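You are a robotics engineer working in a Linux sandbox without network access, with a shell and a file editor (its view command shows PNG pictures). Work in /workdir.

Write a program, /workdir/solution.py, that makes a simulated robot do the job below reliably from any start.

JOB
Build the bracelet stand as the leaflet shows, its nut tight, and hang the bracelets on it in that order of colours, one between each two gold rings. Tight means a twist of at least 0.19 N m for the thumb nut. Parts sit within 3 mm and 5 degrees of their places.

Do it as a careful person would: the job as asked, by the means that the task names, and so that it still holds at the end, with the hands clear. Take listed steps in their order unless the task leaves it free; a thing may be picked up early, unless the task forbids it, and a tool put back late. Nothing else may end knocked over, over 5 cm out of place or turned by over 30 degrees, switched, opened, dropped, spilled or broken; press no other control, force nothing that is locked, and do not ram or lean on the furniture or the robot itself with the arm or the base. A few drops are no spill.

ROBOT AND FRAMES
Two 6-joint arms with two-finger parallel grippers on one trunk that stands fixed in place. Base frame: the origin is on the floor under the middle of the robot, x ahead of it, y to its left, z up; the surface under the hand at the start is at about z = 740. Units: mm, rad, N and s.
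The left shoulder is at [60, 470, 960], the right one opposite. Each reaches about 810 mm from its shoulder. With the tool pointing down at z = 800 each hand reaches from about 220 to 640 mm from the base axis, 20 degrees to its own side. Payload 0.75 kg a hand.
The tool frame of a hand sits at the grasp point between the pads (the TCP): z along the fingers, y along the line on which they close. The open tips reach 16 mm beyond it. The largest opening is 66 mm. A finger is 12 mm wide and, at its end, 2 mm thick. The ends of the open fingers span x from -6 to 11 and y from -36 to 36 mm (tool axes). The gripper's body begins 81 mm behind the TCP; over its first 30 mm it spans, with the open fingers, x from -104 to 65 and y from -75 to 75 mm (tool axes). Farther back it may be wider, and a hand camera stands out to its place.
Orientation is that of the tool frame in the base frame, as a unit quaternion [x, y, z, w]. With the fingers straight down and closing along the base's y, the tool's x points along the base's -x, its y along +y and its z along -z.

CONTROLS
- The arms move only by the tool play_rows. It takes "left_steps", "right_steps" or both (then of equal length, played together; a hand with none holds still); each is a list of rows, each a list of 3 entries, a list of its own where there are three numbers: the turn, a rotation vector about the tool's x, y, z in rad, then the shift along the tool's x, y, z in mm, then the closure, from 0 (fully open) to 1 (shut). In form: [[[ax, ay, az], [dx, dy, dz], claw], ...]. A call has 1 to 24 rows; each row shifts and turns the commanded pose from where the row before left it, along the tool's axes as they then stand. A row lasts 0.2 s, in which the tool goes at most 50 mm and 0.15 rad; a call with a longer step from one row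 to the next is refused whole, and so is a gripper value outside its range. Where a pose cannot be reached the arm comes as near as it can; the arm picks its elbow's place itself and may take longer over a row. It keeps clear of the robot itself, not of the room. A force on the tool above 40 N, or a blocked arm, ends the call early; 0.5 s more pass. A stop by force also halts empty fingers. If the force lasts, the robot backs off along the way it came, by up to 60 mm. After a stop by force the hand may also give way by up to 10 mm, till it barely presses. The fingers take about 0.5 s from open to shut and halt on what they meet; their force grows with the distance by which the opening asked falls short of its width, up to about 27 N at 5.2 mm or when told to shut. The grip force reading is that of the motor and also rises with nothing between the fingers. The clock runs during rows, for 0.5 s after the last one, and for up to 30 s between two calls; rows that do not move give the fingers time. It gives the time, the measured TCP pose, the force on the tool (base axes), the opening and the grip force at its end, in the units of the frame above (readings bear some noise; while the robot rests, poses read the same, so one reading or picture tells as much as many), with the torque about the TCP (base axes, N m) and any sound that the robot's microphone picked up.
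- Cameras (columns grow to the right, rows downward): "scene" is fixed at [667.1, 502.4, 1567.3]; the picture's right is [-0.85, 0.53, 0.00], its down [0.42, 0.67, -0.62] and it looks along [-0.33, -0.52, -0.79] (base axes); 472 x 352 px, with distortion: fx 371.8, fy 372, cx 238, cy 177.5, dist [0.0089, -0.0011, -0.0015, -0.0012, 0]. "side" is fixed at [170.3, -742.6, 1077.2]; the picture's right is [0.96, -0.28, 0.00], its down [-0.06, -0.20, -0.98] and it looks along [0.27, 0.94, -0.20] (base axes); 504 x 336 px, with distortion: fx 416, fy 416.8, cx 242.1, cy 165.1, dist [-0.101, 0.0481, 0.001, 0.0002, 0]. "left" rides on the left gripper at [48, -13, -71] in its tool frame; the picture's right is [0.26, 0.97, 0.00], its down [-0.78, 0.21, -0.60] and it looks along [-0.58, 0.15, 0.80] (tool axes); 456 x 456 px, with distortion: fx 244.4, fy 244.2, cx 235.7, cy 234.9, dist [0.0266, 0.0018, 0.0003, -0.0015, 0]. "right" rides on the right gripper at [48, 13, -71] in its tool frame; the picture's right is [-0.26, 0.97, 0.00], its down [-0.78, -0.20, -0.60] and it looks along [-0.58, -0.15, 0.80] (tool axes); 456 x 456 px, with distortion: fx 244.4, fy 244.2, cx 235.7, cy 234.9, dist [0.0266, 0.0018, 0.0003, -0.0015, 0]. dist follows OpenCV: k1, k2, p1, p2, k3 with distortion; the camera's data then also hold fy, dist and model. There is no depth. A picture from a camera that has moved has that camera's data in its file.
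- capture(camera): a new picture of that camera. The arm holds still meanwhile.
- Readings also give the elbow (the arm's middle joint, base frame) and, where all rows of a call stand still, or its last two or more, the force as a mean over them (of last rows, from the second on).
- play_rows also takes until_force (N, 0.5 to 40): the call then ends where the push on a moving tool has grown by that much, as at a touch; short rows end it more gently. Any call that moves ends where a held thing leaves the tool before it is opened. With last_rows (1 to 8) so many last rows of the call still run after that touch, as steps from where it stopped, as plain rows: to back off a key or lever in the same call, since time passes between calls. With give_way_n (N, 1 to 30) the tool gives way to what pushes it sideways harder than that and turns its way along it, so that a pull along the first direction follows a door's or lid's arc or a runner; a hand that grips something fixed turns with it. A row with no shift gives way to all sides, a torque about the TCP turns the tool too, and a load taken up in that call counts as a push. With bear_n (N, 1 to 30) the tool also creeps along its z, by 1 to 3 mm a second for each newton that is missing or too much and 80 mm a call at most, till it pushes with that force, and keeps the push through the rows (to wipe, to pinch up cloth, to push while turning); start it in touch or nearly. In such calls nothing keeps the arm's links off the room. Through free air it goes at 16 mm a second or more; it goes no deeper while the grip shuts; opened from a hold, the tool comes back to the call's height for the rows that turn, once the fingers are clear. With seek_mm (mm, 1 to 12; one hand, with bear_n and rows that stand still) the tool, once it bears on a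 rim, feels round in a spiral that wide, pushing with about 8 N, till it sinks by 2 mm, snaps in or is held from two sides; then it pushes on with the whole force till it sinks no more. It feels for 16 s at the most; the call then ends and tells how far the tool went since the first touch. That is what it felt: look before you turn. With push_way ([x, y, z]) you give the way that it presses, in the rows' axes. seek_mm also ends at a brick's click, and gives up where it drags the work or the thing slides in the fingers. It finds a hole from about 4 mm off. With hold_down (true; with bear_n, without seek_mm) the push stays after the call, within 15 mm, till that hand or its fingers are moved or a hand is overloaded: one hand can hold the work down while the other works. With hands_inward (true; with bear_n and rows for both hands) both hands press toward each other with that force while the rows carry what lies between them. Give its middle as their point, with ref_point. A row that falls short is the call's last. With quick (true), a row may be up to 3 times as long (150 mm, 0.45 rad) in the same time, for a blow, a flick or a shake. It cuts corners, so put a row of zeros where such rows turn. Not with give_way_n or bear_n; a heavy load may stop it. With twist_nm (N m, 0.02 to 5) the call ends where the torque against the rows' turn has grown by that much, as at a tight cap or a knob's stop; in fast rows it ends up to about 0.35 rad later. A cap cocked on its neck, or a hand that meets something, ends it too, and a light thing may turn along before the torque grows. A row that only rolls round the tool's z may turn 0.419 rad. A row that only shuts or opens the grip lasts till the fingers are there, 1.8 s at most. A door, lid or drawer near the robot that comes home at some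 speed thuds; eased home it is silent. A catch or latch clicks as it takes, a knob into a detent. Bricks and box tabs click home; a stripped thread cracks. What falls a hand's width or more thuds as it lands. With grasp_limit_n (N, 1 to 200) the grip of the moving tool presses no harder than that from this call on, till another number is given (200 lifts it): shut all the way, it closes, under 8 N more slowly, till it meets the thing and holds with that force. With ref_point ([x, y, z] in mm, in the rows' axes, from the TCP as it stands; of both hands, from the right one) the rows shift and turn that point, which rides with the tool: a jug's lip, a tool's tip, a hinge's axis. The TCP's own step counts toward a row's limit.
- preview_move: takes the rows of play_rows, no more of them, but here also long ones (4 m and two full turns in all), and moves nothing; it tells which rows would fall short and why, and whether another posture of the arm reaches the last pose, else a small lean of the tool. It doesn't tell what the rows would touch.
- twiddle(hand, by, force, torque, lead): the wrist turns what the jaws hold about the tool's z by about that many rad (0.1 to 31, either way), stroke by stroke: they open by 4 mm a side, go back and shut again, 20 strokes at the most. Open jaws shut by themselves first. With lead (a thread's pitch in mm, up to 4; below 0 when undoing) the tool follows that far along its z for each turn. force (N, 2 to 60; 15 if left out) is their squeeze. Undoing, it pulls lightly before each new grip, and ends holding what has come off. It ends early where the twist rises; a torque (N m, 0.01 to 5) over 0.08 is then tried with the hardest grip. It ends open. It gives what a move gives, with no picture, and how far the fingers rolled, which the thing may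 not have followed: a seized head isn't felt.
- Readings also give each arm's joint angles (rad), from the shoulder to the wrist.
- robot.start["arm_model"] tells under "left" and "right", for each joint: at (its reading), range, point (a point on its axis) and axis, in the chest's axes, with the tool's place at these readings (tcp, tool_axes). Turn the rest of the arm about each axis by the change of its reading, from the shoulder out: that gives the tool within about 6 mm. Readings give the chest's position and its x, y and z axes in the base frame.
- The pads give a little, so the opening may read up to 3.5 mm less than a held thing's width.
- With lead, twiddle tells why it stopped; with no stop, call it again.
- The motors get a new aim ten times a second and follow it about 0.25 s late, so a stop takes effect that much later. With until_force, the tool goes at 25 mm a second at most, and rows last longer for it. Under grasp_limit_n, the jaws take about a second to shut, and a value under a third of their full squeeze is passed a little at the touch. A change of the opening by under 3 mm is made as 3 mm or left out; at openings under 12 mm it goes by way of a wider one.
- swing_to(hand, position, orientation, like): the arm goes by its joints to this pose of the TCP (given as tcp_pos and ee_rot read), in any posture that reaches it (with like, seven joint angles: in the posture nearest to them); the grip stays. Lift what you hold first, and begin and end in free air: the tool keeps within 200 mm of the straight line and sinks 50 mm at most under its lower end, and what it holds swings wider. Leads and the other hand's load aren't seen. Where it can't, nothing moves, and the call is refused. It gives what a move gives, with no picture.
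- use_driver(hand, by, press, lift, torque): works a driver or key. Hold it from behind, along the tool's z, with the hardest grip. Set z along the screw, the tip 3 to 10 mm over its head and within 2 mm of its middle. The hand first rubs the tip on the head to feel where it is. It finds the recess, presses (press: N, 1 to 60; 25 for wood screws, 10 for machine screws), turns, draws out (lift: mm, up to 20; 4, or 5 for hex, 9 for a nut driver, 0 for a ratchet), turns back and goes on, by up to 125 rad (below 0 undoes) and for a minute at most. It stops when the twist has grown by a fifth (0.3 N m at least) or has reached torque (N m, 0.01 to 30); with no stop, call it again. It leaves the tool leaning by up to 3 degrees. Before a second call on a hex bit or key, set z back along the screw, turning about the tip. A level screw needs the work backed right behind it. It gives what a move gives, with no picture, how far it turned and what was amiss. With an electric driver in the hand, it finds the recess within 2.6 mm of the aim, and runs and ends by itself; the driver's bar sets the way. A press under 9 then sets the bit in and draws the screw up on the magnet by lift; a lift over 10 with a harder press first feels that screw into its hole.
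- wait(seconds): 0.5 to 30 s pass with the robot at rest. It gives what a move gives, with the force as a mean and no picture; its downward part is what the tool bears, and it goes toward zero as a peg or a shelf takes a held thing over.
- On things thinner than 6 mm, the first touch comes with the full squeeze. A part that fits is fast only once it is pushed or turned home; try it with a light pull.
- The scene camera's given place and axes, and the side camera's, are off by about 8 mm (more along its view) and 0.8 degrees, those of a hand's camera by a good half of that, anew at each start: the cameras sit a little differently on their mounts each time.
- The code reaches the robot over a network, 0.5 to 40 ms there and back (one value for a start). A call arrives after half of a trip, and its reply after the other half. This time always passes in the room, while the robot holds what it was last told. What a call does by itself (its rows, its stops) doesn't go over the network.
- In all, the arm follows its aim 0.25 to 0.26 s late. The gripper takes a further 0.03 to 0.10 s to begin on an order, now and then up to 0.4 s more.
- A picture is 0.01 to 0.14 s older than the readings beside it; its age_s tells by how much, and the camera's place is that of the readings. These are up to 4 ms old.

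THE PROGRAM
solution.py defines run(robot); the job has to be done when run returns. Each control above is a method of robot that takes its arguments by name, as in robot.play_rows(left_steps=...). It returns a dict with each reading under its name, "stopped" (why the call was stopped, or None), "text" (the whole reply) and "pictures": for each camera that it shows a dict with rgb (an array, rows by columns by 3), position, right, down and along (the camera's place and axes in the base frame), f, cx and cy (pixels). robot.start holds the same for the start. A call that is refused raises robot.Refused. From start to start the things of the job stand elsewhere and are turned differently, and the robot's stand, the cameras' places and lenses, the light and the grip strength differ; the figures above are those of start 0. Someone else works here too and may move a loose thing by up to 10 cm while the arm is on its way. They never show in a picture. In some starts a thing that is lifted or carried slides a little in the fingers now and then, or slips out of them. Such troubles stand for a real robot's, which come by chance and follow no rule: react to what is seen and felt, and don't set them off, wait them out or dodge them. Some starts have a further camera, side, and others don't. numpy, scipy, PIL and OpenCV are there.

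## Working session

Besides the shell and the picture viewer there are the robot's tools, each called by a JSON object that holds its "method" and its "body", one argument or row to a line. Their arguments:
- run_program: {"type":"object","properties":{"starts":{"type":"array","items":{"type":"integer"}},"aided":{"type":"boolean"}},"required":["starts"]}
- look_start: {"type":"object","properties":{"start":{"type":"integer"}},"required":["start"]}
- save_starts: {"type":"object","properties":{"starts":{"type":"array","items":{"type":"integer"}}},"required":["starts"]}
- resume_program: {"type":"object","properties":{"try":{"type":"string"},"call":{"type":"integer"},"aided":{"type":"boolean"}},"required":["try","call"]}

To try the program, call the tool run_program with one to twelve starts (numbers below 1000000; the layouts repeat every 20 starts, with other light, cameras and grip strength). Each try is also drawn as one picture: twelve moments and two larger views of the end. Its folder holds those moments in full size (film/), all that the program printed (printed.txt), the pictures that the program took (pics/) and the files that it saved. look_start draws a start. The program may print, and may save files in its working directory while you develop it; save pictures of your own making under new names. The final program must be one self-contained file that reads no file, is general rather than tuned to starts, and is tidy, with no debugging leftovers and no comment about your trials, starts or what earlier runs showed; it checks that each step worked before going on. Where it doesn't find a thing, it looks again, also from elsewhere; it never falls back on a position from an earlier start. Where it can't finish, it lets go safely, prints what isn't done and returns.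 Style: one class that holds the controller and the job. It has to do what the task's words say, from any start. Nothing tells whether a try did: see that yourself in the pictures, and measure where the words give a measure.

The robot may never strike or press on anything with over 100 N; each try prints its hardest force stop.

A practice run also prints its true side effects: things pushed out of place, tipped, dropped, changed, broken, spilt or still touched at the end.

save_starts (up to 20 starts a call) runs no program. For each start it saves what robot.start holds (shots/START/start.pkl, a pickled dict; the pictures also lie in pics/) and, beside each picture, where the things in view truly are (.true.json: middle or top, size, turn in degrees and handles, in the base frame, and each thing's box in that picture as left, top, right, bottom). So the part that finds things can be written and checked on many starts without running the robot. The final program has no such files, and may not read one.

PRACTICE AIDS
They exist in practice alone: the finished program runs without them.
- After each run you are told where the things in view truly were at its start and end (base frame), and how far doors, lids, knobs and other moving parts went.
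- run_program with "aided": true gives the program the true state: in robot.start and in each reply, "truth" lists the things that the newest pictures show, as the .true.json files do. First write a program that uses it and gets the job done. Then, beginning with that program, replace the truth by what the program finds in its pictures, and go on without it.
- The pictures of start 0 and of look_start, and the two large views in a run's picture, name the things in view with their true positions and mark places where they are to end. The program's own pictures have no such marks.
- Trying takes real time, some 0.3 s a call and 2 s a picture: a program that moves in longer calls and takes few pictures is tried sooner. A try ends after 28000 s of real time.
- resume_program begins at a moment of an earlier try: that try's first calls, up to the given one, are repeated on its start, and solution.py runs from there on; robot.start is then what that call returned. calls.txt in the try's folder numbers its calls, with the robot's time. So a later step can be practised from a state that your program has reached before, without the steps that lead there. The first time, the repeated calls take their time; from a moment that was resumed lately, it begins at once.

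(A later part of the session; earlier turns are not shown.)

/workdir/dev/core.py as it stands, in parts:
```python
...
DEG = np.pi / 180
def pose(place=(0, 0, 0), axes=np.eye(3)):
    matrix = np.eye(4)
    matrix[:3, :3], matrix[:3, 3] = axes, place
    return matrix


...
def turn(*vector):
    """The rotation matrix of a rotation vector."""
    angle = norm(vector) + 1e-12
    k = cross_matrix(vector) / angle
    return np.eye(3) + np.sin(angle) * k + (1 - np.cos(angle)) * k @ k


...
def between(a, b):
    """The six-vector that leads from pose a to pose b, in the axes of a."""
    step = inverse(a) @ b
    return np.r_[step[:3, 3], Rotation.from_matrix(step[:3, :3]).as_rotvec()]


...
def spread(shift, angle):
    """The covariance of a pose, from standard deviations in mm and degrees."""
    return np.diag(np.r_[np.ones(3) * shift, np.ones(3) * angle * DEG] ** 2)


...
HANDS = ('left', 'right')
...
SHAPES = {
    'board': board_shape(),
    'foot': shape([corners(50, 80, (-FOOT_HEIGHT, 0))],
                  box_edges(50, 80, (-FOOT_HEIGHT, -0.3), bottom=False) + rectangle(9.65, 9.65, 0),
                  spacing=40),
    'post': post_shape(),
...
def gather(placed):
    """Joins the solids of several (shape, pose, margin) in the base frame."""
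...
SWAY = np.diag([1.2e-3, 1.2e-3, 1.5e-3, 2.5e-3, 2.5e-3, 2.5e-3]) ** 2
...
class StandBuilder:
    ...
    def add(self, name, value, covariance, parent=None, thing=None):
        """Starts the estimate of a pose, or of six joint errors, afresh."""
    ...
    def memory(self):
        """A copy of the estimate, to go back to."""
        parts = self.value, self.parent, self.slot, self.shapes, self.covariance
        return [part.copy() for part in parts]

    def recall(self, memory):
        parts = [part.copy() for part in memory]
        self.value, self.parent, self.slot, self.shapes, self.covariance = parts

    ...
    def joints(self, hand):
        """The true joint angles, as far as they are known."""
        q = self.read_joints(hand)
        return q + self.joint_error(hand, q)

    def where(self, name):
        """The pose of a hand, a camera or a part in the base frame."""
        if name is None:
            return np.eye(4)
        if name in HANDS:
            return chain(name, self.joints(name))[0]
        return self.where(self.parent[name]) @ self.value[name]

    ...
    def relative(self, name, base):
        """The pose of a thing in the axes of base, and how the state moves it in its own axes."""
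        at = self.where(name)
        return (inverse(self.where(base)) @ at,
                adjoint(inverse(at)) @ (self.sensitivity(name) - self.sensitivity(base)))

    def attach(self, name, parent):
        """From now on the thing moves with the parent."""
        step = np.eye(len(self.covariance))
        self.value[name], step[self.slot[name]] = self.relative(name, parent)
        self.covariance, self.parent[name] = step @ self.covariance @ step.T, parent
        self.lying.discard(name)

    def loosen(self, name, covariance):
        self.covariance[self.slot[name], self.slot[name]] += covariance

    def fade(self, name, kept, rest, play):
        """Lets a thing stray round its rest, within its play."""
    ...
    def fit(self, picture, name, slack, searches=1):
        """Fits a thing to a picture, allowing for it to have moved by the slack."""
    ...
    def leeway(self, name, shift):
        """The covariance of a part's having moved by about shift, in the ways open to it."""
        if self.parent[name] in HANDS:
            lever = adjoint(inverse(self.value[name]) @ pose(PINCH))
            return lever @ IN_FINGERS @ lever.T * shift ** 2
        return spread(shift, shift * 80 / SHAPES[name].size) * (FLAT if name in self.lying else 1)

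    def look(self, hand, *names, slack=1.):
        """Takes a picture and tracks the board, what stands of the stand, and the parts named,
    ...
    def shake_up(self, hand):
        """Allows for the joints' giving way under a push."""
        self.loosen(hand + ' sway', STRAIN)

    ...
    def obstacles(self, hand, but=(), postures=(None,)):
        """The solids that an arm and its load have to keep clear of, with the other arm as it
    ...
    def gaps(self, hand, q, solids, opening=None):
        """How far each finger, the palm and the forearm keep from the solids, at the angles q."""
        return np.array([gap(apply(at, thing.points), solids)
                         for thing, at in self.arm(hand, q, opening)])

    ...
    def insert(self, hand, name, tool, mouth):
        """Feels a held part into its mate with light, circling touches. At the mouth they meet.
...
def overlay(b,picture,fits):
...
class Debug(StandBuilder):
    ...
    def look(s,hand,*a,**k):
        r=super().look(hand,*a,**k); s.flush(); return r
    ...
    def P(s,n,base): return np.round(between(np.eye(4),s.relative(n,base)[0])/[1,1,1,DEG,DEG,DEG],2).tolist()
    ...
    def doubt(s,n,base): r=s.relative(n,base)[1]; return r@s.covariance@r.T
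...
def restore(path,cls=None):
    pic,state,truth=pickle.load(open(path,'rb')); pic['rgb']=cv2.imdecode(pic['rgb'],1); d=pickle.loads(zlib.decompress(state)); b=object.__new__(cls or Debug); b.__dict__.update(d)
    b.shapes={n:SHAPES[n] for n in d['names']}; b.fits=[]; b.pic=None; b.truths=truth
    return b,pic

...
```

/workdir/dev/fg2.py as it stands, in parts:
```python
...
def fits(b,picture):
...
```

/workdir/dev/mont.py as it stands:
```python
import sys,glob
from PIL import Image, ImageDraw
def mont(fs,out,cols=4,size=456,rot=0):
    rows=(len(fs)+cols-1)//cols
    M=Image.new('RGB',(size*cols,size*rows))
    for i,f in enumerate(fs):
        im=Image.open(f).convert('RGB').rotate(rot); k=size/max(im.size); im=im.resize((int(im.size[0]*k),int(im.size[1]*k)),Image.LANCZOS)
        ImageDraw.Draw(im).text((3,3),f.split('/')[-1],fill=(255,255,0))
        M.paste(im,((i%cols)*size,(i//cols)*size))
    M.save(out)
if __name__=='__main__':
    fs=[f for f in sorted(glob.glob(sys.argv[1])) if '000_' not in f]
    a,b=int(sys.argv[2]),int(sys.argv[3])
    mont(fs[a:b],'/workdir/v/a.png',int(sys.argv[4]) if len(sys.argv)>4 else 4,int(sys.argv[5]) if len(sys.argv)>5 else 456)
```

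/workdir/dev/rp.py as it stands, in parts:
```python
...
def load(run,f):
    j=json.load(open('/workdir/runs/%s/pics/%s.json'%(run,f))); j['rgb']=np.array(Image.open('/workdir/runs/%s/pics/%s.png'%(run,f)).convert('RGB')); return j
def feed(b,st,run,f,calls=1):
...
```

View /workdir/v/a.png

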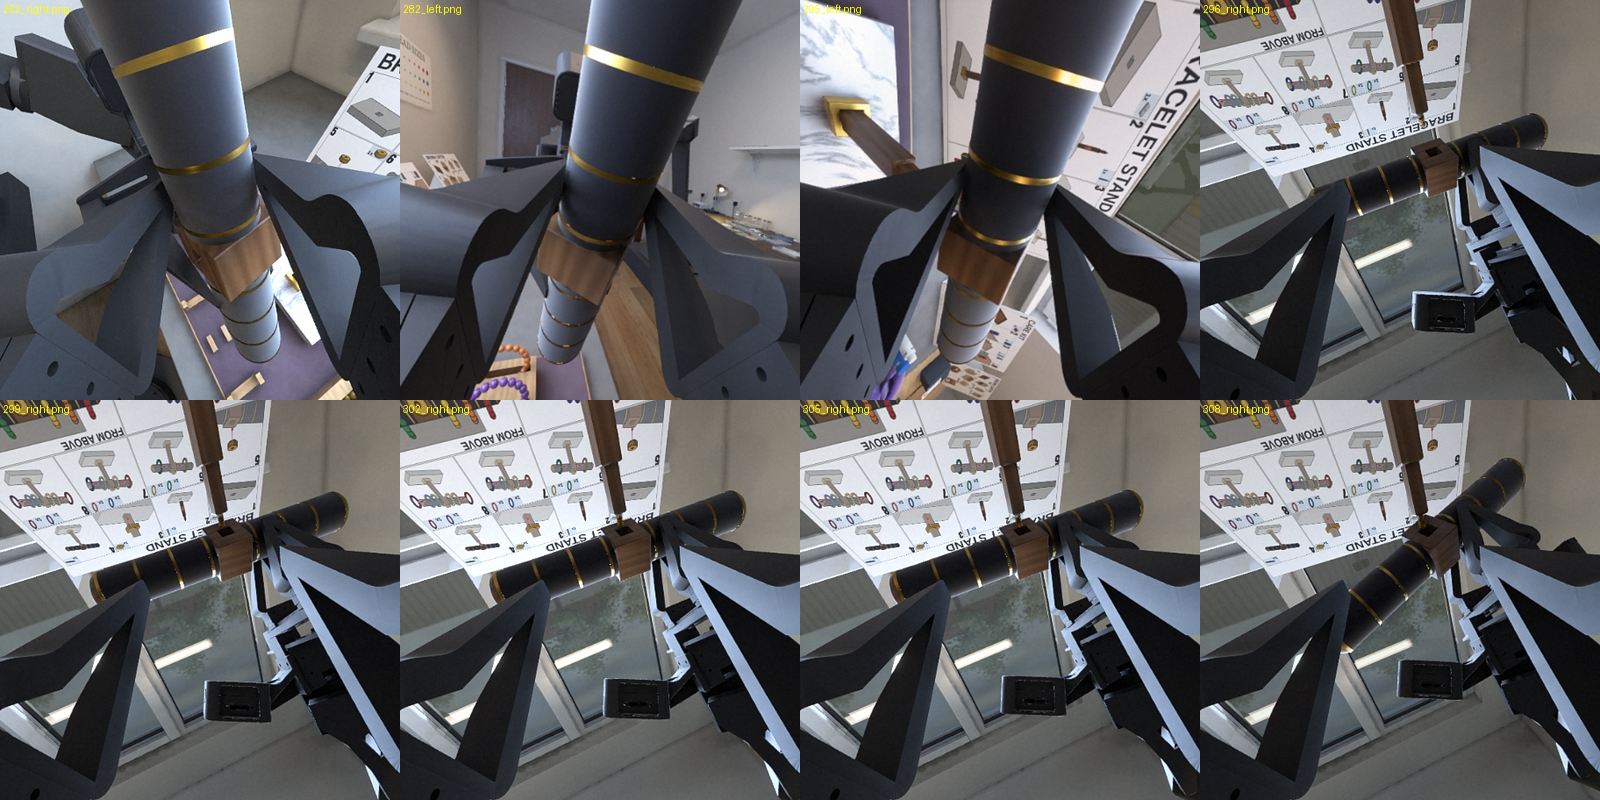

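```bash
cd /workdir/dev && cat > rp2.py <<'EOF'
from rp import *
st=pickle.load(open('/workdir/runs/069_start241/start.pkl','rb'))
def fresh():
    b,pic=restore('/workdir/runs/069_start241/p073.pkl'); b.flush=lambda:0; b.note=lambda *a:0; b.robot=SimpleNamespace(start=st); return b
def pairs(ns): return [x for n in ns for x in (('%d_left'%n,.5,1),('%d_right'%(n+1),.5,0))]
first=[('170_left',1,1),('172_left',3,1),('174_left',3,1),('178_left',3,0),('179_right',3,2)]+pairs((181,185,188,191,194,197,200,204))
lost_=pairs([207])+[('213_left',3,1),('215_left',3,1),('219_left',3,0),('220_right',3,2),('225_left',3,0),('227_left',3,1),('231_left',3,0),('232_right',3,2),('236_left',3,0),('239_left',3,1),('242_left',3,0),('243_right',3,2)]
second=[('287_left',3,4),('290_left',3,1),('295_left',3,0),('296_right',3,4)]+pairs((298,301,304))
def play(b,seq,loud=True,ims=None):
  for f,slack,calls in seq:
    if f=='207_left': b.shake_up('left')
    h=feed(b,st,'068_start241',f,calls); r=b.look(h,'bar',slack=slack); fits=dict(b.fits)
    if loud: print(f,r['bar'],b.P('bar','post'),'sd',np.sqrt(np.diag(b.doubt('bar','post')))[:3],'post',b.P('post','foot')[3:5],' '.join('%s:%.2f/%d/%.0f'%(n[:3],f.share,f.count,getattr(f,'surprise',0)) for n,f in fits.items() if f))
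    if ims is not None: ims[f]=overlay(b,b.picture,list(fits.items()))
def calib(b):
    for h in HANDS: print(h,'mount',b.value[h+' camera'][:3,3],'zero',b.value[h+' zero']/DEG,'sag',b.value[h+' sag']/DEG)
    print('foot',b.P('foot','board'))
if __name__=='__main__':
  for pre in ([],first,first+lost_):
    b=fresh(); held=b.value['bar']; play(b,pre,False); calib(b)
    for h in HANDS: b.fade(h+' sway',0,None,SWAY)
    b.add('bar',held,spread(3,5),'left'); b.fade('post',0,*b.seats['post']); ims={}; play(b,second,ims=ims); print()
  cv2.imwrite('/workdir/v/a.png',np.hstack([ims['304_left'],ims['305_right']])[...,::-1])
EOF
python rp2.py | cut -c1-200
```

```text
left mount [ 53.6 -13.7 -76.7] zero [ 1.3 -0.3  0.4 -2.4  1.7  4.1] sag [ 0.  -0.  -0.   0.5 -0.6 -0.2]
right mount [ 51.3  11.2 -77.2] zero [-0.5 -0.2 -0.1  2.1 -0.2 -2.4] sag [ 0.  -0.   0.1 -0.4 -0.1 -0.3]
foot [59.91, -0.15, 26.11, 0.02, -0.13, -0.1]
287_left True [-121.13, -61.43, 310.76, 16.58, -134.15, -86.57] sd [5.2 4.5 6.8] post [0.0, 0.0] boa:0.83/50/3 bar:0.55/176/2
290_left True [1.93, 3.61, 230.4, 0.42, -11.77, -0.08] sd [1.  1.6 1.1] post [-0.08, -0.02] boa:0.98/36/0 foo:0.91/47/2 pos:0.69/55/0 bar:0.55/177/1
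295_left True [1.95, 3.54, 230.44, 0.46, -12.09, -0.04] sd [0.8 1.3 1. ] post [-0.07, -0.03] boa:0.98/36/0 foo:0.90/48/1 pos:0.67/54/0 bar:0.54/175/2
296_right True [1.93, 3.14, 229.97, 0.38, -12.29, 0.39] sd [2.8 1.1 0.8] post [-0.03, 0.14] pos:0.82/52/2 bar:0.64/93/5
298_left True [-1.19, -1.26, 208.39, -0.06, -12.46, 0.06] sd [1.6 1.7 0.6] post [-0.0, 0.07] boa:0.96/34/0 foo:0.90/46/2 pos:0.65/42/0 bar:0.53/168/0
299_right True [-2.03, -0.62, 207.98, -0.18, -12.66, 0.0] sd [0.7 0.4 0.3] post [0.13, 0.31] pos:0.84/53/6 bar:0.57/88/1
301_left True [-0.23, -1.71, 207.7, -0.44, -13.28, -0.05] sd [1.5 1.6 0.5] post [-0.01, 0.44] boa:0.99/35/0 foo:0.90/44/1 pos:0.66/44/0 bar:0.50/161/0
302_right True [-1.37, -0.41, 207.47, -0.81, -13.63, -0.06] sd [0.7 0.3 0.3] post [0.36, 0.76] pos:0.85/53/2 bar:0.58/87/0
304_left True [0.55, -1.25, 207.2, -1.02, -13.94, 0.27] sd [0.9 1.  0.5] post [0.34, 1.04] boa:0.94/32/0 foo:0.93/42/1 pos:0.63/44/1 bar:0.51/162/0
305_right True [-0.38, -0.21, 207.01, -1.28, -14.19, 0.38] sd [0.6 0.3 0.3] post [0.59, 1.3] pos:0.85/54/4 bar:0.60/91/1

left mount [ 53.5 -13.9 -76.8] zero [ 1.2 -0.2  0.2 -2.5  1.7  4.2] sag [ 0.  -0.   0.   0.2 -0.5  0. ]
right mount [ 51.4  11.2 -77.3] zero [-0.6 -0.4  0.4  2.2 -0.1 -2.4] sag [ 0.   0.   0.   0.  -0.4 -0.2]
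foot [60.29, -0.07, 26.05, 0.02, -0.12, -0.06]
287_left True [-121.6, -61.18, 310.72, 19.63, -130.72, -84.39] sd [5.1 4.5 6.9] post [0.0, 0.0] boa:0.90/35/1 bar:0.52/166/1
290_left True [2.05, 3.81, 230.57, 0.35, -6.75, -0.08] sd [1.1 1.6 1. ] post [-0.02, -0.23] boa:0.98/35/0 foo:0.91/47/1 pos:0.68/54/0 bar:0.55/175/1
295_left True [2.1, 3.7, 230.52, 0.38, -6.54, -0.03] sd [0.9 1.3 0.9] post [-0.01, -0.22] boa:0.98/36/0 foo:0.90/47/1 pos:0.68/54/0 bar:0.55/174/1
296_right True [1.82, 3.17, 230.02, 0.25, -6.45, 0.32] sd [2.9 1.1 0.5] post [0.06, 0.05] pos:0.85/53/0 bar:0.59/96/11
298_left True [-0.97, -1.12, 208.45, -0.17, -6.5, -0.02] sd [1.6 1.7 0.5] post [0.09, -0.11] boa:0.96/34/0 foo:0.90/47/1 pos:0.65/42/0 bar:0.52/168/1
299_right True [-1.93, -0.47, 207.94, -0.28, -6.87, -0.02] sd [0.7 0.4 0.3] post [0.24, 0.18] pos:0.84/53/6 bar:0.57/97/1
301_left True [-0.12, -1.61, 207.69, -0.52, -7.57, -0.12] sd [1.5 1.6 0.4] post [0.08, 0.31] boa:0.99/35/0 foo:0.90/44/1 pos:0.65/44/0 bar:0.51/160/0
302_right True [-1.24, -0.28, 207.5, -0.89, -7.9, -0.13] sd [0.7 0.3 0.3] post [0.45, 0.63] pos:0.85/53/2 bar:0.56/89/1
304_left True [1.3, -1.84, 207.26, -0.92, -8.06, 0.24] sd [1.5 1.6 0.5] post [0.23, 0.74] boa:0.94/33/0 foo:0.93/43/1 pos:0.63/42/0 bar:0.52/163/0
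305_right True [-0.29, -0.11, 206.97, -1.39, -8.54, 0.32] sd [0.7 0.3 0.3] post [0.7, 1.2] pos:0.85/53/4 bar:0.58/89/0

left mount [ 53.5 -13.9 -76.8] zero [ 1.2 -0.2  0.2 -2.5  1.7  4.2] sag [ 0.  -0.   0.   0.2 -0.5 -0. ]
right mount [ 51.4  11.2 -77.3] zero [-0.6 -0.4  0.4  2.2 -0.  -2.4] sag [ 0.  -0.   0.1 -0.1 -0.4 -0.2]
foot [60.2, -0.18, 26.05, 0.02, -0.11, 0.18]
287_left True [-121.78, -60.54, 310.61, 22.99, -126.41, -81.63] sd [5.  4.5 7. ] post [0.0, 0.0] boa:0.87/37/2 bar:0.55/176/1
290_left True [2.12, 3.56, 230.52, 0.45, -1.08, -0.07] sd [1.1 1.5 1. ] post [-0.09, -0.22] boa:0.98/35/0 foo:0.91/47/1 pos:0.68/54/0 bar:0.55/180/0
295_left True [2.17, 3.48, 230.5, 0.45, -0.89, -0.01] sd [1.  1.3 0.9] post [-0.08, -0.21] boa:0.98/36/0 foo:0.91/47/1 pos:0.67/54/0 bar:0.55/179/1
296_right True [1.68, 3.17, 230.16, 0.31, -0.37, 0.41] sd [2.9 1.1 0.3] post [-0.04, 0.08] pos:0.82/52/1 bar:0.61/100/18
298_left True [-1.22, -1.08, 208.55, -0.09, -0.47, 0.05] sd [1.6 1.7 0.5] post [-0.0, -0.05] boa:0.96/34/0 foo:0.90/47/1 pos:0.63/42/0 bar:0.52/168/0
299_right True [-2.01, -0.55, 207.99, -0.15, -0.63, -0.12] sd [0.7 0.4 0.3] post [0.1, 0.14] pos:0.84/54/7 bar:0.55/99/5
301_left True [-0.24, -1.55, 207.76, -0.42, -1.32, -0.18] sd [1.5 1.6 0.4] post [-0.03, 0.29] boa:0.98/35/0 foo:0.90/44/0 pos:0.66/43/0 bar:0.50/161/0
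302_right True [-1.34, -0.33, 207.46, -0.73, -1.57, -0.31] sd [0.7 0.3 0.2] post [0.29, 0.58] pos:0.85/53/2 bar:0.55/96/2
304_left True [1.12, -1.75, 207.26, -0.83, -1.73, 0.07] sd [1.5 1.6 0.4] post [0.11, 0.72] boa:0.94/32/0 foo:0.93/43/1 pos:0.64/43/0 bar:0.51/165/0
305_right True [-0.38, -0.15, 206.99, -1.22, -2.1, 0.02] sd [0.7 0.3 0.2] post [0.52, 1.12] pos:0.85/54/4 bar:0.58/101/6
```

```bash
cd /workdir && sed -n 1,185p src/b_pictures.py
```

```text
# ---------------------------------------------------------------- pictures

QUARTER_TURN = np.float32([[0, 1], [-1, 0]])


def camera_pose(picture):
    axes = np.array([picture['right'], picture['down'], picture['along']]).T
    return pose(picture['position'], Rotation.from_matrix(axes).as_matrix())


def project(picture, points):
    """The pixels of points given in the camera's axes."""
    x, y = np.moveaxis(points[..., :2] / np.maximum(points[..., 2:], 1e-3), -1, 0)
    k1, k2, p1, p2, k3 = picture['dist']
    r2 = np.minimum(x * x + y * y, 2.5)
    scale = 1 + r2 * (k1 + r2 * (k2 + r2 * k3))
    u = x * scale + 2 * p1 * x * y + p2 * (r2 + 2 * x * x)
    v = y * scale + 2 * p2 * x * y + p1 * (r2 + 2 * y * y)
    return np.stack([picture['f'] * u + picture['cx'], picture['fy'] * v + picture['cy']], -1)


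def in_view(picture, points, border=4):
    size = np.array(picture['rgb'].shape[1::-1])
    pixels = project(picture, points)
    return (points[..., 2] > 15) & np.all((pixels > border) & (pixels < size - 1 - border), -1)


def pick(image, pixels):
    """The values of an image at a grid of pixels."""
    pixels = pixels.astype(np.float32)
    return cv2.remap(image, pixels[..., 0], pixels[..., 1], cv2.INTER_LINEAR,
                     borderMode=cv2.BORDER_REPLICATE)


def hue(colour):
    return cv2.cvtColor(np.float32([[colour]]), cv2.COLOR_RGB2HSV)[0, 0, 0]


def hue_gap(a, b):
    return abs((a - b + 180) % 360 - 180)


def goldness(picture):
    """How golden each pixel is, from 0 to 1."""
    red, green, blue = np.moveaxis(np.log(cv2.GaussianBlur(picture['rgb'], (0, 0), 0.8) + 8.), 2, 0)
    glare = np.clip((green - 5.4) / 0.15, 0, 1)
    return (np.clip((2.5 + 3 * glare) * (green - blue) - 0.6 + 0.3 * glare, 0, 1)
            * (red > green - 0.05) * (red - green < 0.9 * (green - blue)))


def likeness(picture, name):
    """How well each pixel's colour suits a part, from 0 to 1."""
    if name not in HUES:
        return goldness(picture) * (name in GOLDEN)
    smooth = cv2.GaussianBlur(picture['rgb'].astype(np.float32) + 8, (0, 0), 0.8)
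    hues, saturation, _ = cv2.split(cv2.cvtColor(smooth, cv2.COLOR_RGB2HSV))
    off = hue_gap(hues, HUES[name]) / (11 if HUES[name] < 60 else 18)
    return np.clip(2 - off, 0, 1) * np.clip(5 * saturation - 1.5, 0, 1)


def contour(picture, thing, eye, spacing):
    """Points along a shape's edges and outlines as seen from the eye, about spacing pixels apart.

    Also gives their tangents and the number of the line that each lies on."""
    lines = [thing.edges]
    for a, b, radius in thing.rods:
        axis = unit(b - a)
        out = eye - a - axis * ((eye - a) @ axis)
        ratio = min(radius / norm(out), 1)
        for side in (1, -1):
            way = ratio * unit(out) + side * np.sqrt(1 - ratio ** 2) * np.cross(axis, unit(out))
            lines.append([(a + radius * way, b + radius * way)])
    lines = np.concatenate(lines)
    rays = unit(lines - eye)
    counts = (norm(rays[:, 0] - rays[:, 1], axis=1) * picture['f'] / spacing + 0.5).astype(int)
    line = np.repeat(np.arange(len(lines)), counts)
    share = (np.arange(len(line)) - np.repeat(np.cumsum(counts) - counts, counts) + 1)
    along = (lines[:, 1] - lines[:, 0])[line]
    points, tangents = lines[line, 0] + along * (share / (counts[line] + 1))[:, None], unit(along)
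    if len(thing.beads):
        sight = unit(eye - thing.beads)[:, None]
        across = unit(np.cross(sight, (0.3, 0.1, 0.9)))
        ring = circle(1, 2, 0, 10)
        out = ring[:, :1] * across + ring[:, 1:2] * np.cross(sight, across)
        points = (thing.beads[:, None] + BEAD_RADIUS * out).reshape(-1, 3)
        tangents = np.cross(sight, out).reshape(-1, 3)
        line = np.repeat(np.arange(len(thing.beads)), len(ring))
    return points, tangents, line


def image_motion(picture, at, points, tangents):
    """Pixels and normals of contour points of a thing whose pose in the camera is at, and how
    the pixels move with that pose."""
    seen = apply(at, points)
    pixels = project(picture, seen)
    along = unit(project(picture, apply(at, points + 0.1 * tangents)) - pixels)
    slopes = np.concatenate([np.broadcast_to(np.eye(2), (len(seen), 2, 2)),
                             -seen[:, :2, None] / seen[:, 2:, None]], axis=2)
    slopes = slopes * picture['f'] / seen[:, 2:, None] @ at[:3, :3]
    jacobian = np.concatenate([slopes, np.cross(points[:, None], slopes)], axis=2)
    return pixels, along @ QUARTER_TURN, jacobian


def edge_strength(picture, level):
    """Edge strength above its surroundings, for eight normals, at 1 / 2 ** level of full size and
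    with a border of zeros."""
    if 'strength' not in picture:
        image = cv2.GaussianBlur(np.log(picture['rgb'].astype(np.float32) + 15), (0, 0), 0.7)
        dx, dy = (cv2.Sobel(image, -1, *order, scale=1 / 8) for order in ((1, 0), (0, 1)))
        xx, xy, yy = (cv2.transform(a, np.ones((1, 3))) for a in (dx * dx, dx * dy, dy * dy))
        size = np.sqrt(xx + yy) + 1e-6
        size = picture.get('unknown', 1) / (size + 0.03 + cv2.GaussianBlur(size, (0, 0), 4)) / size
        maps = [np.maximum((xx - yy) * np.cos(a) + 2 * xy * np.sin(a), 0) * size
                for a in np.arange(8, dtype=np.float32) * np.float32(np.pi / 4)]
        pyramid = [cv2.GaussianBlur(np.dstack(maps), (0, 0), 0.7)]
        for _ in range(3):
            pyramid.append(cv2.pyrDown(pyramid[-1]))
        border = ((1, 1), (1, 1), (0, 0))
        picture['strength'] = [np.pad(a - cv2.blur(a, (11, 11)), border) * 1.6 ** k
                               for k, a in enumerate(pyramid)]
    return picture['strength'][level]


def strength_at(picture, level, pixels, normals):
    """The strength of edges with these normals at these pixels."""
    strength = edge_strength(picture, level)
    bins = np.rint(np.arctan2(normals[..., 1], normals[..., 0]) * 8 / np.pi).astype(int) % 8
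    u, v = (np.clip(pixels[..., k] / 2 ** level + 1.5, 0, strength.shape[1 - k] - 1).astype(int)
            for k in (0, 1))
    return strength[v, u, bins]


def rough_fit(picture, at, covariance, points, tangents, random):
    """Searches the poses that the covariance allows for those whose contour lies on edges."""
    pixels, normals, jacobian = image_motion(picture, at, points, tangents)
    moves = (jacobian @ np.linalg.cholesky(covariance)).reshape(-1, 6)
    _, sizes, modes = np.linalg.svd(moves / np.sqrt(len(points)), full_matrices=False)
    blur, tried = max(norm(sizes), 1.), random.normal(size=(2000, 6)) * 1.3 * (sizes > 0.4)
    while True:
        blur *= 0.6
        level = int(np.clip(np.log2(blur / 1.2), 0, 3))
        shifted = pixels + (tried @ modes @ moves.T).reshape(len(tried), -1, 2)
        score = strength_at(picture, level, shifted, normals).mean(1) - 0.001 * (tried ** 2).sum(1)
        best = tried[np.argsort(-score)[:40]]
        if blur < 0.5:
            return at @ motion(np.linalg.cholesky(covariance) @ (best[:5].mean(0) @ modes))
        jitter = np.minimum(0.45 * blur / (sizes + 1e-9), 0.7) * (sizes > 0.4)
        varied = np.repeat(best, 20, axis=0) + random.normal(size=(800, 6)) * jitter
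        tried = np.vstack([best, varied])


def find_edges(picture, pixels, normals, reach):
    """Looks along each normal for the likeliest edge within reach: its pixel and its weight."""
    if 'linear' not in picture:
        picture['linear'] = (picture['rgb'].astype(np.float32) / 255) ** 2.2
    steps = np.arange(-reach - 2, reach + 2.1, 0.25)
    line = pixels[:, None] + normals[:, None] * steps[:, None]
    along = (normals @ QUARTER_TURN)[:, None]
    profile = sum(pick(picture['linear'], line + k * along) for k in (-1, 0, 1)) / 3
    slope = 4 * norm(gaussian_filter1d(profile, 2, axis=1, order=1), axis=2)
    before, here, after = slope[:, :-2], slope[:, 1:-1], slope[:, 2:]
    steps = steps[1:-1]
    score = ((here >= before) & (here > after) & (abs(steps) <= reach)) * np.sqrt(here) \
        * np.exp(-0.5 * (steps / (0.6 * reach)) ** 2)
    index = np.arange(len(pixels)), score.argmax(1)
    a, b, c = before[index], here[index], after[index]
    found = steps[index[1]] + 0.125 * np.clip((a - c) / (a - 2 * b + c - 1e-12), -1, 1)
    contrast = b / (norm(profile.mean(1), axis=1) + 0.02) * (score[index] > 0)
    return pixels + normals * found[:, None], np.clip((contrast - 0.05) / 0.15, 0, 1)


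def distinctness(pixels, normals, points, line):
    """How much each contour point counts. Lines that fall together in the picture count as one."""
    i, j = KDTree(pixels).query_pairs(4, output_type='ndarray').T
    close = (abs(((pixels[i] - pixels[j]) * normals[i]).sum(1)) < 2) \
        & (abs((normals[i] * normals[j]).sum(1)) > 0.9)
    own = (line[i] == line[j]) | (norm(points[i] - points[j], axis=1) < 2.5)
    same, total = (1 + np.bincount(np.r_[i[some], j[some]], minlength=len(pixels))
                   for some in (close & own, close))
    return same / total


def fine_fit(picture, at, prior, covariance, points, tangents, line):
    """Fits a pose to the edges near its contour.
```

```bash
cd /workdir/dev && cat > rp3.py <<'EOF'
from rp2 import *
def curve(b):
    own=b.value['bar']; m=b.memory(); out=[]
    for a in range(-30,31,5):
        b.add('bar',own@pose(axes=turn(0,a*DEG,0)),b.leeway('bar',3)+spread(1,1),'left'); f=b.fit(b.picture,'bar',0)
        r=between(b.relative('left',b.picture['camera'])[0]@own,f.pose)[4]/DEG
        out.append('%d>%.0f:%.2f'%(a,r,f.share*f.count**.3)); b.recall(m)
    print(b.picture['camera'][:5],' '.join(out))
b=fresh(); held=b.value['bar']; play(b,first[:4],False); curve(b); play(b,first[4:5]); curve(b)
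for h in HANDS: b.fade(h+' sway',0,None,SWAY)
b.add('bar',held,spread(3,.3),'left'); ims={}; play(b,second[:3],False,ims); curve(b); play(b,second[3:4],ims=ims); curve(b)
cv2.imwrite('/workdir/v/a.png',np.hstack([ims['295_left'][400:850,200:650],ims['296_right'][150:600,280:780]])[...,::-1])
EOF
python rp3.py | cut -c1-220
```

```text
left  -30>-31:2.31 -25>-24:2.16 -20>-20:2.24 -15>-14:2.35 -10>-9:2.25 -5>-4:2.29 0>1:2.34 5>3:2.40 10>10:2.29 15>16:2.26 20>21:2.43 25>26:2.62 30>33:3.03
179_right True [-1.41, 0.73, 228.68, -0.28, 0.74, -0.15] sd [2.5 1.1 0.3] post [0.32, -0.09] pos:0.86/52/2 bar:0.57/99/25
right -30>-29:2.64 -25>-26:2.67 -20>-18:2.59 -15>-15:2.55 -10>-10:2.52 -5>-6:2.61 0>-2:2.30 5>6:2.31 10>12:2.63 15>17:2.48 20>21:2.58 25>33:2.65 30>35:3.18
left  -30>-31:2.45 -25>-24:2.34 -20>-18:2.47 -15>-16:2.52 -10>-9:2.58 -5>-6:2.55 0>0:2.57 5>5:2.59 10>12:2.51 15>18:2.71 20>25:3.14 25>25:3.06 30>28:3.10
296_right True [1.82, 3.18, 230.05, 0.29, -6.05, 0.4] sd [2.9 1.1 0.5] post [0.03, 0.14] pos:0.83/52/0 bar:0.61/99/9
right -30>-30:2.25 -25>-25:2.46 -20>-20:2.55 -15>-13:2.47 -10>-9:2.53 -5>-4:2.45 0>2:2.40 5>7:2.48 10>8:2.49 15>21:2.77 20>23:2.96 25>26:3.07 30>26:3.02
```

View /workdir/v/a.png

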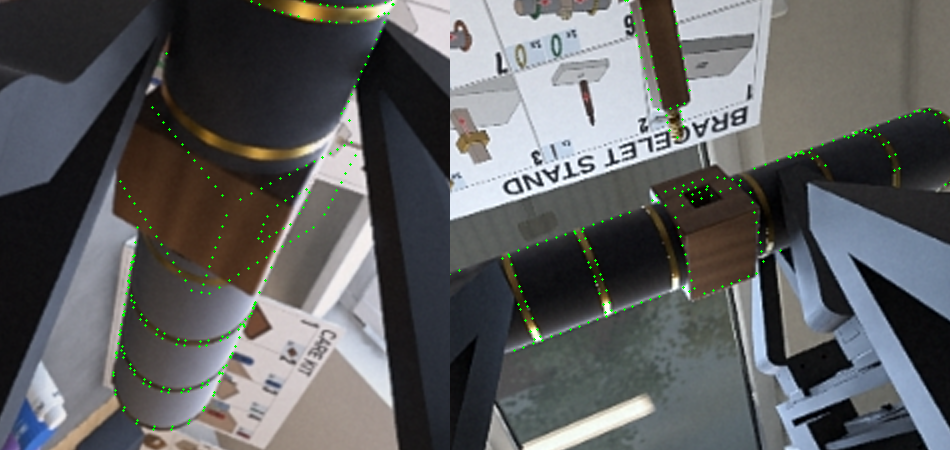

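```bash
cd /workdir && python - <<'EOF'
import sys,glob; sys.path.insert(0,'dev')
from mont import mont
d='runs/068_start241/pics/'
g=[f for f in sorted(glob.glob('runs/069_start241/pics/*.png')) if '000_' not in f]
mont([d+f+'.png' for f in '163_left 165_left 168_left 170_left'.split()]+g[69:73],'v/a.png',4,380)
EOF
sed -n 185,235p src/b_pictures.py
```

```text
    Gives the pose, the information and the gradient about the prior, and how many points fitted."""
    stiffness = np.linalg.inv(covariance)
    crowd = np.bincount(line)[line]
    for reach, tolerance in ((3, 1.5), (2.5, 0.9), (2, 0.6), (2, 0.6)):
        pixels, normals, jacobian = image_motion(picture, at, points, tangents)
        found, weights = find_edges(picture, pixels, normals, reach)
        counts = distinctness(pixels, normals, points, line)
        for _ in range(3):
            pixels, normals, jacobian = image_motion(picture, at, points, tangents)
            rows = np.einsum('nc,nck->nk', normals, jacobian)
            bias = 0.2 ** 2 + (0.12 * norm(rows[:, :3], axis=1)) ** 2
            errors = ((found - pixels) * normals).sum(1)
            agrees = counts * weights / (1 + errors ** 2 / (tolerance ** 2 + bias)) ** 1.5
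            weighted = rows.T * agrees * counts / (0.3 ** 2 + bias * (1 + crowd / 2))
            information, offset = weighted @ rows, between(prior, at)
            gradient = weighted @ errors + information @ offset
            at = at @ motion(np.linalg.solve(information + stiffness,
                                             weighted @ errors - stiffness @ offset))
    return SimpleNamespace(pose=at, information=information, gradient=gradient,
                           lasting=lasting_doubt(at, points), strain=offset @ stiffness @ offset,
                           share=agrees.sum() / counts.sum(), count=agrees.sum(),
                           points=counts.sum())


def lasting_doubt(at, points):
    """The covariance of what a fit gets wrong however many points it has: above all the distance
    of a thing, which it takes from its size, and the tilt of a small one."""
    centre, size = points.mean(0), norm(points.std(0))
    sight, lever = centre - inverse(at)[:3, 3], adjoint(pose(centre))
    along, tilt = np.outer(unit(sight), unit(sight)), min(3.2 / size, 0.3) ** 2
    doubt = spread(0.12, 0.1)
    doubt[:3, :3] += along * (0.025 * norm(sight)) ** 2
    doubt[3:, 3:] += (np.eye(3) - 0.93 * along) * tilt ** 2
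    return lever @ doubt @ lever.T


def aspects(picture, thing, ways, count=48):
    """Some points and tangents of the contour that a shape shows toward each of the ways."""
    solids, found = gather([(thing, np.eye(4), -0.35)]), []
    for eye in thing.middle + 260 * ways:
        points, tangents, _ = contour(picture, thing, eye, 2)
        seen = np.flatnonzero(~hidden(eye, points, solids))
        seen = seen[np.linspace(0, len(seen) - 1, count).astype(int)]
        found.append((points[seen] - thing.middle, tangents[seen]))
    return np.float32(found)


def pose_rater(name, pictures, random):
    """A function that rates many poses of a part, each its axes and its middle on the board, by
    the edges and colours in several pictures. Level 0 is the sharpest."""
```

View /workdir/v/a.png

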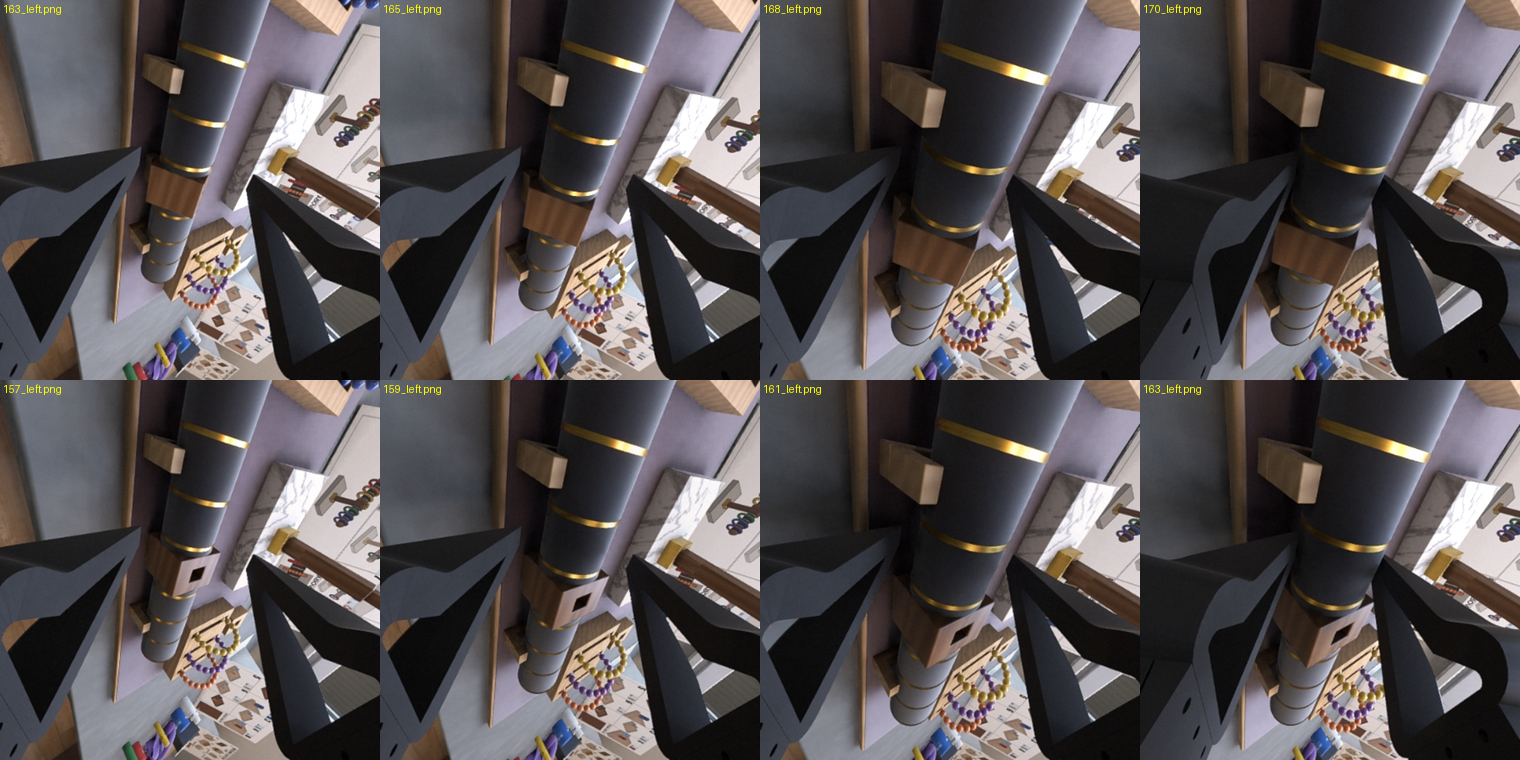

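```bash
cd /workdir && python - <<'EOF'
import sys,glob; sys.path.insert(0,'dev')
from mont import mont
d='runs/068_start241/pics/'
mont([d+f+'.png' for f in '093_left 098_left 100_left 103_left 105_left 107_left 110_left 116_right'.split()],'v/a.png',4,380)
EOF
awk '/FOUND sleeve/{n++} n==2' runs/069_start241/log.txt | cut -c1-170 | head -18;  awk '$2>105 && $2<152' runs/068_start241/calls.txt | awk '{printf "%s:%s:%s ", $1,int($2),substr($4,1,1)} END{print ""}'
```

```text
[  28.4] NOT FOUND sleeve  [(1.12, [0.56], [-156.0, -3.0, 3.0], [-0.3, 0.0, 0.9]), (0.9, [0.46], [-158.0, -3.0, 2.0], [-0.3, 0.0, 0.9])]
[  28.4] NOT FOUND nut  [(0.92, [0.5], [-154.0, -3.0, 1.0], [-0.5, 0.0, 0.8]), (0.67, [0.4], [-154.0, -3.0, -4.0], [0.0, 0.0, 1.0])]
[  32.1]   move l 8 [608. 263. 954.] e [ 4.  6. -5. -5.  1.  5.] [ 1.3  1.2 -1.6] F [-5.6, 2.1, 0.3]
[  32.1]   pic 8 left  board:0.97/88/0,0 foot:0.87/34/2,2
70:105:p 71:105:c 72:106:c 73:111:p 74:115:p 75:118:p 76:118:c 77:121:p 78:126:p 79:127:p 80:127:c 81:130:p 82:130:c 83:133:p 84:133:c 85:134:p 86:134:c 87:138:p 88:138:c 89:143:p 90:143:c 91:145:p 92:151:p 
```

View /workdir/v/a.png

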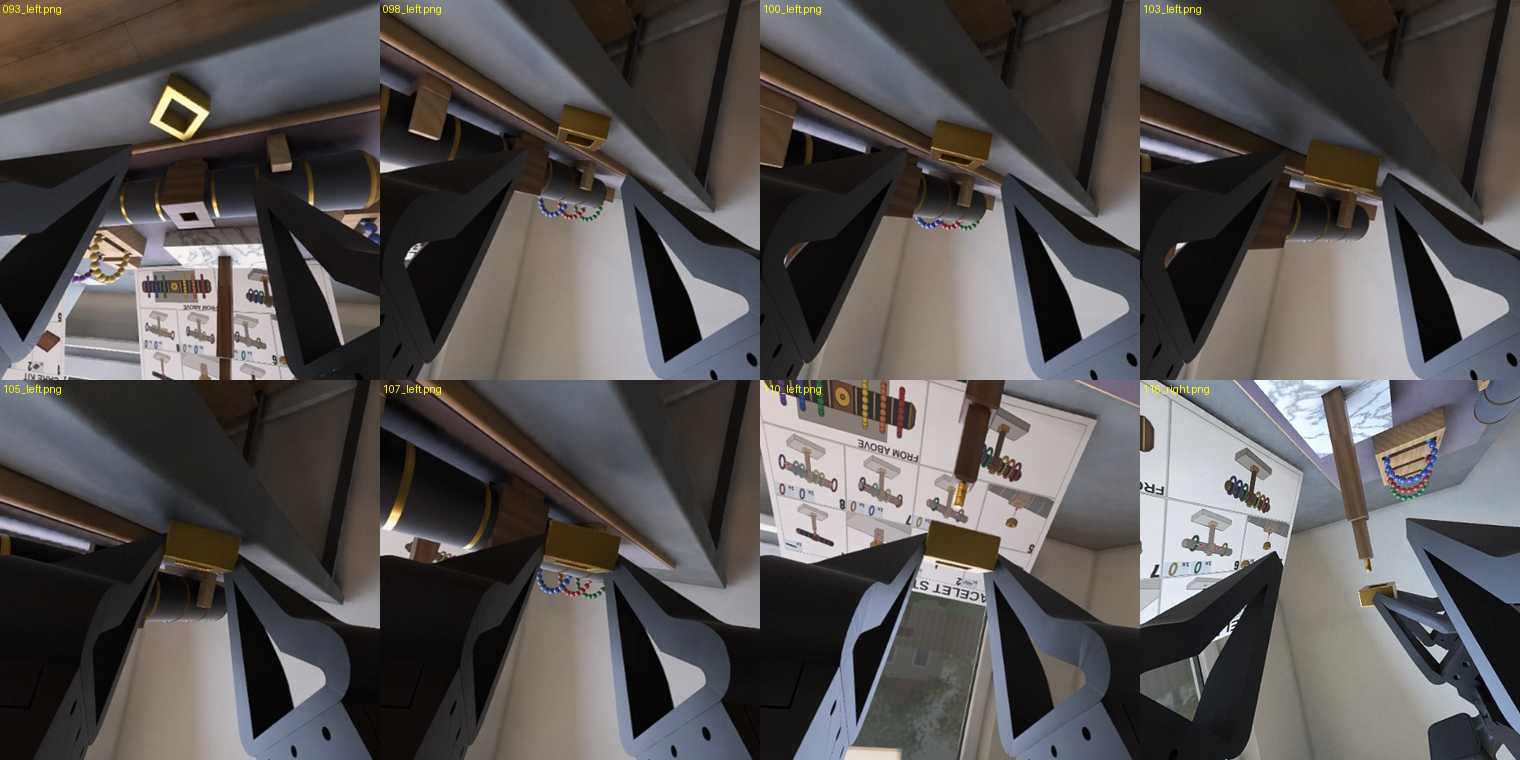

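```bash
cd /workdir && awk '/PICK sleeve/{n++} n==1' runs/069_start241/log.txt | cut -c1-170 | head -14; grep -h "PICK sleeve" runs/06[457]*/log.txt | cut -c10-70 | paste - -; cd dev; cat > rp4.py <<'EOF'
from rp2 import *
import re
n=int(re.findall(r'pic (\d+)',open('/workdir/runs/069_start241/log.txt').read().split('PICK sleeve')[1])[0])
b,pic=restore('/workdir/runs/069_start241/p%03d.pkl'%n); b.flush=lambda:0; b.note=lambda *a:0; ims=[]
for f in '098_left 100_left 103_left 105_left 107_left'.split():
    h=feed(b,st,'068_start241',f,1)
    if f=='105_left': b.reading['left_gripper_width']=31.5; b.attach('sleeve','left'); b.loosen('sleeve',spread(1,3))
    b.look(h,'sleeve',slack=3); g=b.gaps(h,b.joints(h),gather([(SHAPES['bar'],b.where('bar'),0)]))
    print(f,b.where(h)[:3,3],b.where(h)[:3,2]*10,'gaps to bar',g,'all',b.gaps(h,b.joints(h),b.obstacles(h,but=('sleeve',))),' '.join('%s:%.2f/%d'%(n[:3],f.share,f.count) for n,f in dict(b.fits).items() if f))
    ims.append(overlay(b,b.picture,list(dict(b.fits).items())+[('bar',None)])[150:600,:600])
cv2.imwrite('/workdir/v/a.png',np.hstack([ims[0],ims[2],ims[4]])[...,::-1])
EOF
python rp4.py
```

```text
[ 118.3] PICK sleeve left -2.1 [ 5.9  5.3 -6.2] [-163.75, 6.69, -4.01, 0.02, 0.1, -138.49]
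[ 127.6]   move l 24 [330.   9. 795.] e [  3.   8. -19.   3.   4.   8.] [ 2.2 -1.2  0.6] F [-1.9, 9.9, 1.0]
[ 127.6]   pic 40 left  board:0.65/66/3,3 sleeve:0.70/36/2,2
[ 130.3]   move l 8 [343.  25. 778.] e [ -3.   3. -10.   0.  10.   3.] [-1.5 -0.9  1.3] F [2.6, -11.4, -4.2]
[ 130.3]   pic 41 left  board:0.77/53/2,2 sleeve:0.72/45/6,6
[ 133.6]   move l 11 [359.  39. 761.] e [-1.  1. -5.  0.  4. -3.] [-0.1 -0.5  0.9] F [1.7, -6.9, -3.5]
[ 133.6]   pic 42 left  board:0.71/67/7,7 sleeve:0.65/32/6,6
[ 135.0]   pic 43 left  board:0.72/55/2,2 sleeve:0.66/38/0,0
[ 138.7]   move l 13 [359.  39. 801.] e [-0. 14. -6. -1.  8.  5.] [-0.7  2.1 -5.2] F [1.1, -3.4, -5.1]
[ 138.7]   pic 44 left  board:0.90/52/1,1 sleeve:0.68/38/1,1
[ 138.7] TURN sleeve left 8.7 width 31.3
[ 143.4]   move l 17 [579.  38. 984.] e [-0. -5. 10. -9. -1. -1.] [-1.8 -0.1 -1.8] F [-7.0, 8.1, -1.7]
[ 143.4]   pic 45 left  post:0.62/44/2,2 sleeve:0.84/25/153,4
[ 153.9]   move r 35 [583. -71. 947.] e [  1.  -2.  -6. -10.  -2.  10.] [0.8 0.3 2.1] F [-6.0, -3.3, 0.3]
PICK sleeve right -1.4 [ 7.9 -0.4 -6.1] [-164.16, 5.83, -4.09	PICK sleeve left 9.4 [-0.5 -7.8 -6.2] [42.11, 310.55, -4.19, 
PICK sleeve right 0.8 [ 7.8 -0.4 -6.2] [-165.15, 6.88, -3.97,	PICK sleeve left 8.3 [ 6.9 -3.8 -6.2] [-164.26, -2.78, -4.07,
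PICK sleeve left 4.8 [ 7.1 -3.4 -6.2] [29.44, 321.09, -4.01, 	PICK sleeve left 11.6 [-1.9 -7.7 -6.2] [-7.6, 289.57, 7.93, -
PICK sleeve left 8.8 [-0.7 -7.8 -6.2] [-130.99, 187.75, 7.88,	PICK sleeve left 6.0 [ 6.9 -3.8 -6.2] [-164.03, -3.04, -4.13,
PICK sleeve left 9.5 [ 5.3 -5.9 -6.2] [26.36, 289.0, 7.98, 0.	PICK sleeve left 0.1 [ 5.9  5.2 -6.1] [-164.77, 6.66, -4.08, 
PICK sleeve left -8.5 [ 2.1 -5.2 -8.3] [-43.85, 300.75, 2.76,	PICK sleeve left 7.3 [ 6.1  5.  -6.2] [-99.34, 270.17, 7.95, 
PICK sleeve left 11.4 [-0.2 -7.9 -6.2] [86.49, 276.75, 7.81, 	PICK sleeve left -10.9 [ 2.   1.6 -9.7] [166.28, 293.54, -4.1
PICK sleeve left 11.7 [-0.3 -7.9 -6.2] [92.95, 252.99, 7.92, 	PICK sleeve left 5.4 [ 7.1 -3.5 -6.2] [28.63, 320.58, -4.02, 
PICK sleeve right -10.6 [ 3.2  5.9 -7.4] [153.45, -116.25, 1.	PICK sleeve left 0.5 [ 5.9 -5.3 -6.2] [-111.63, -250.35, 7.96
PICK sleeve left 4.3 [ 4.8  0.  -8.8] [148.76, 225.4, 3.26, -	PICK sleeve left 11.4 [ 7.6 -1.8 -6.2] [-119.38, -182.24, 8.3
PICK sleeve left 11.7 [ 2.6  4.1 -8.7] [141.89, 308.28, 1.1, 	PICK sleeve left 8.5 [ 5.4 -5.7 -6.1] [208.81, 310.57, -4.4, 
PICK sleeve left -9.0 [ 2.5 -0.5 -9.7] [-21.85, 103.49, 8.01,	PICK sleeve left 11.2 [-0.7 -7.9 -6.1] [-120.14, 204.46, 7.8,
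PICK sleeve right -8.9 [-1.5  6.8 -7.2] [88.64, -165.17, 7.94	PICK sleeve right 11.2 [ 7.5 -2.5 -6.2] [-102.96, -231.06, 7.
PICK sleeve left 8.1 [ 7.  -3.6 -6.1] [-164.06, -2.72, -4.0, 	PICK sleeve left -19.6 [ 5.9 -1.2 -8. ] [142.31, 124.75, 10.1
PICK sleeve left -3.8 [ 5.   0.4 -8.7] [149.74, 198.73, 0.89,	PICK sleeve left 6.5 [ 3.1 -7.2 -6.1] [-109.46, 205.12, 7.95,
PICK sleeve left -1.7 [ 5.9  5.2 -6.2] [-164.63, 6.76, -4.01,	PICK sleeve right -0.4 [ 7.9 -0.3 -6.2] [-164.49, 6.77, -4.03
098_left [330.4  10.1 796.1] [ 5.9  5.3 -6.2] gaps to bar [40. 40. 40. 40.] all [38.6 35.4 33.5 40. ] boa:0.63/64 sle:0.66/36
100_left [343.4  23.7 778. ] [ 5.8  5.3 -6.1] gaps to bar [40.  34.1 40.  40. ] all [20.6 19.1 34.5 40. ] boa:0.79/55 sle:0.74/45
103_left [359.7  38.6 759.8] [ 5.8  5.3 -6.1] gaps to bar [40.  17.8 40.  40. ] all [ 2.3  2.4 25.6 40. ] boa:0.76/72 sle:0.69/35
105_left [359.6  38.7 759.5] [ 5.8  5.3 -6.1] gaps to bar [40.  24.8 40.  40. ] all [ 2.1  2.1 25.7 40. ] boa:0.74/55 sle:0.65/31
107_left [360.1  38.5 803.5] [ 5.9  5.3 -6.1] gaps to bar [40.  24.5 40.  40. ] all [36.  24.5 40.  40. ] boa:0.68/46 pos:0.57/11 sle:0.73/35
```

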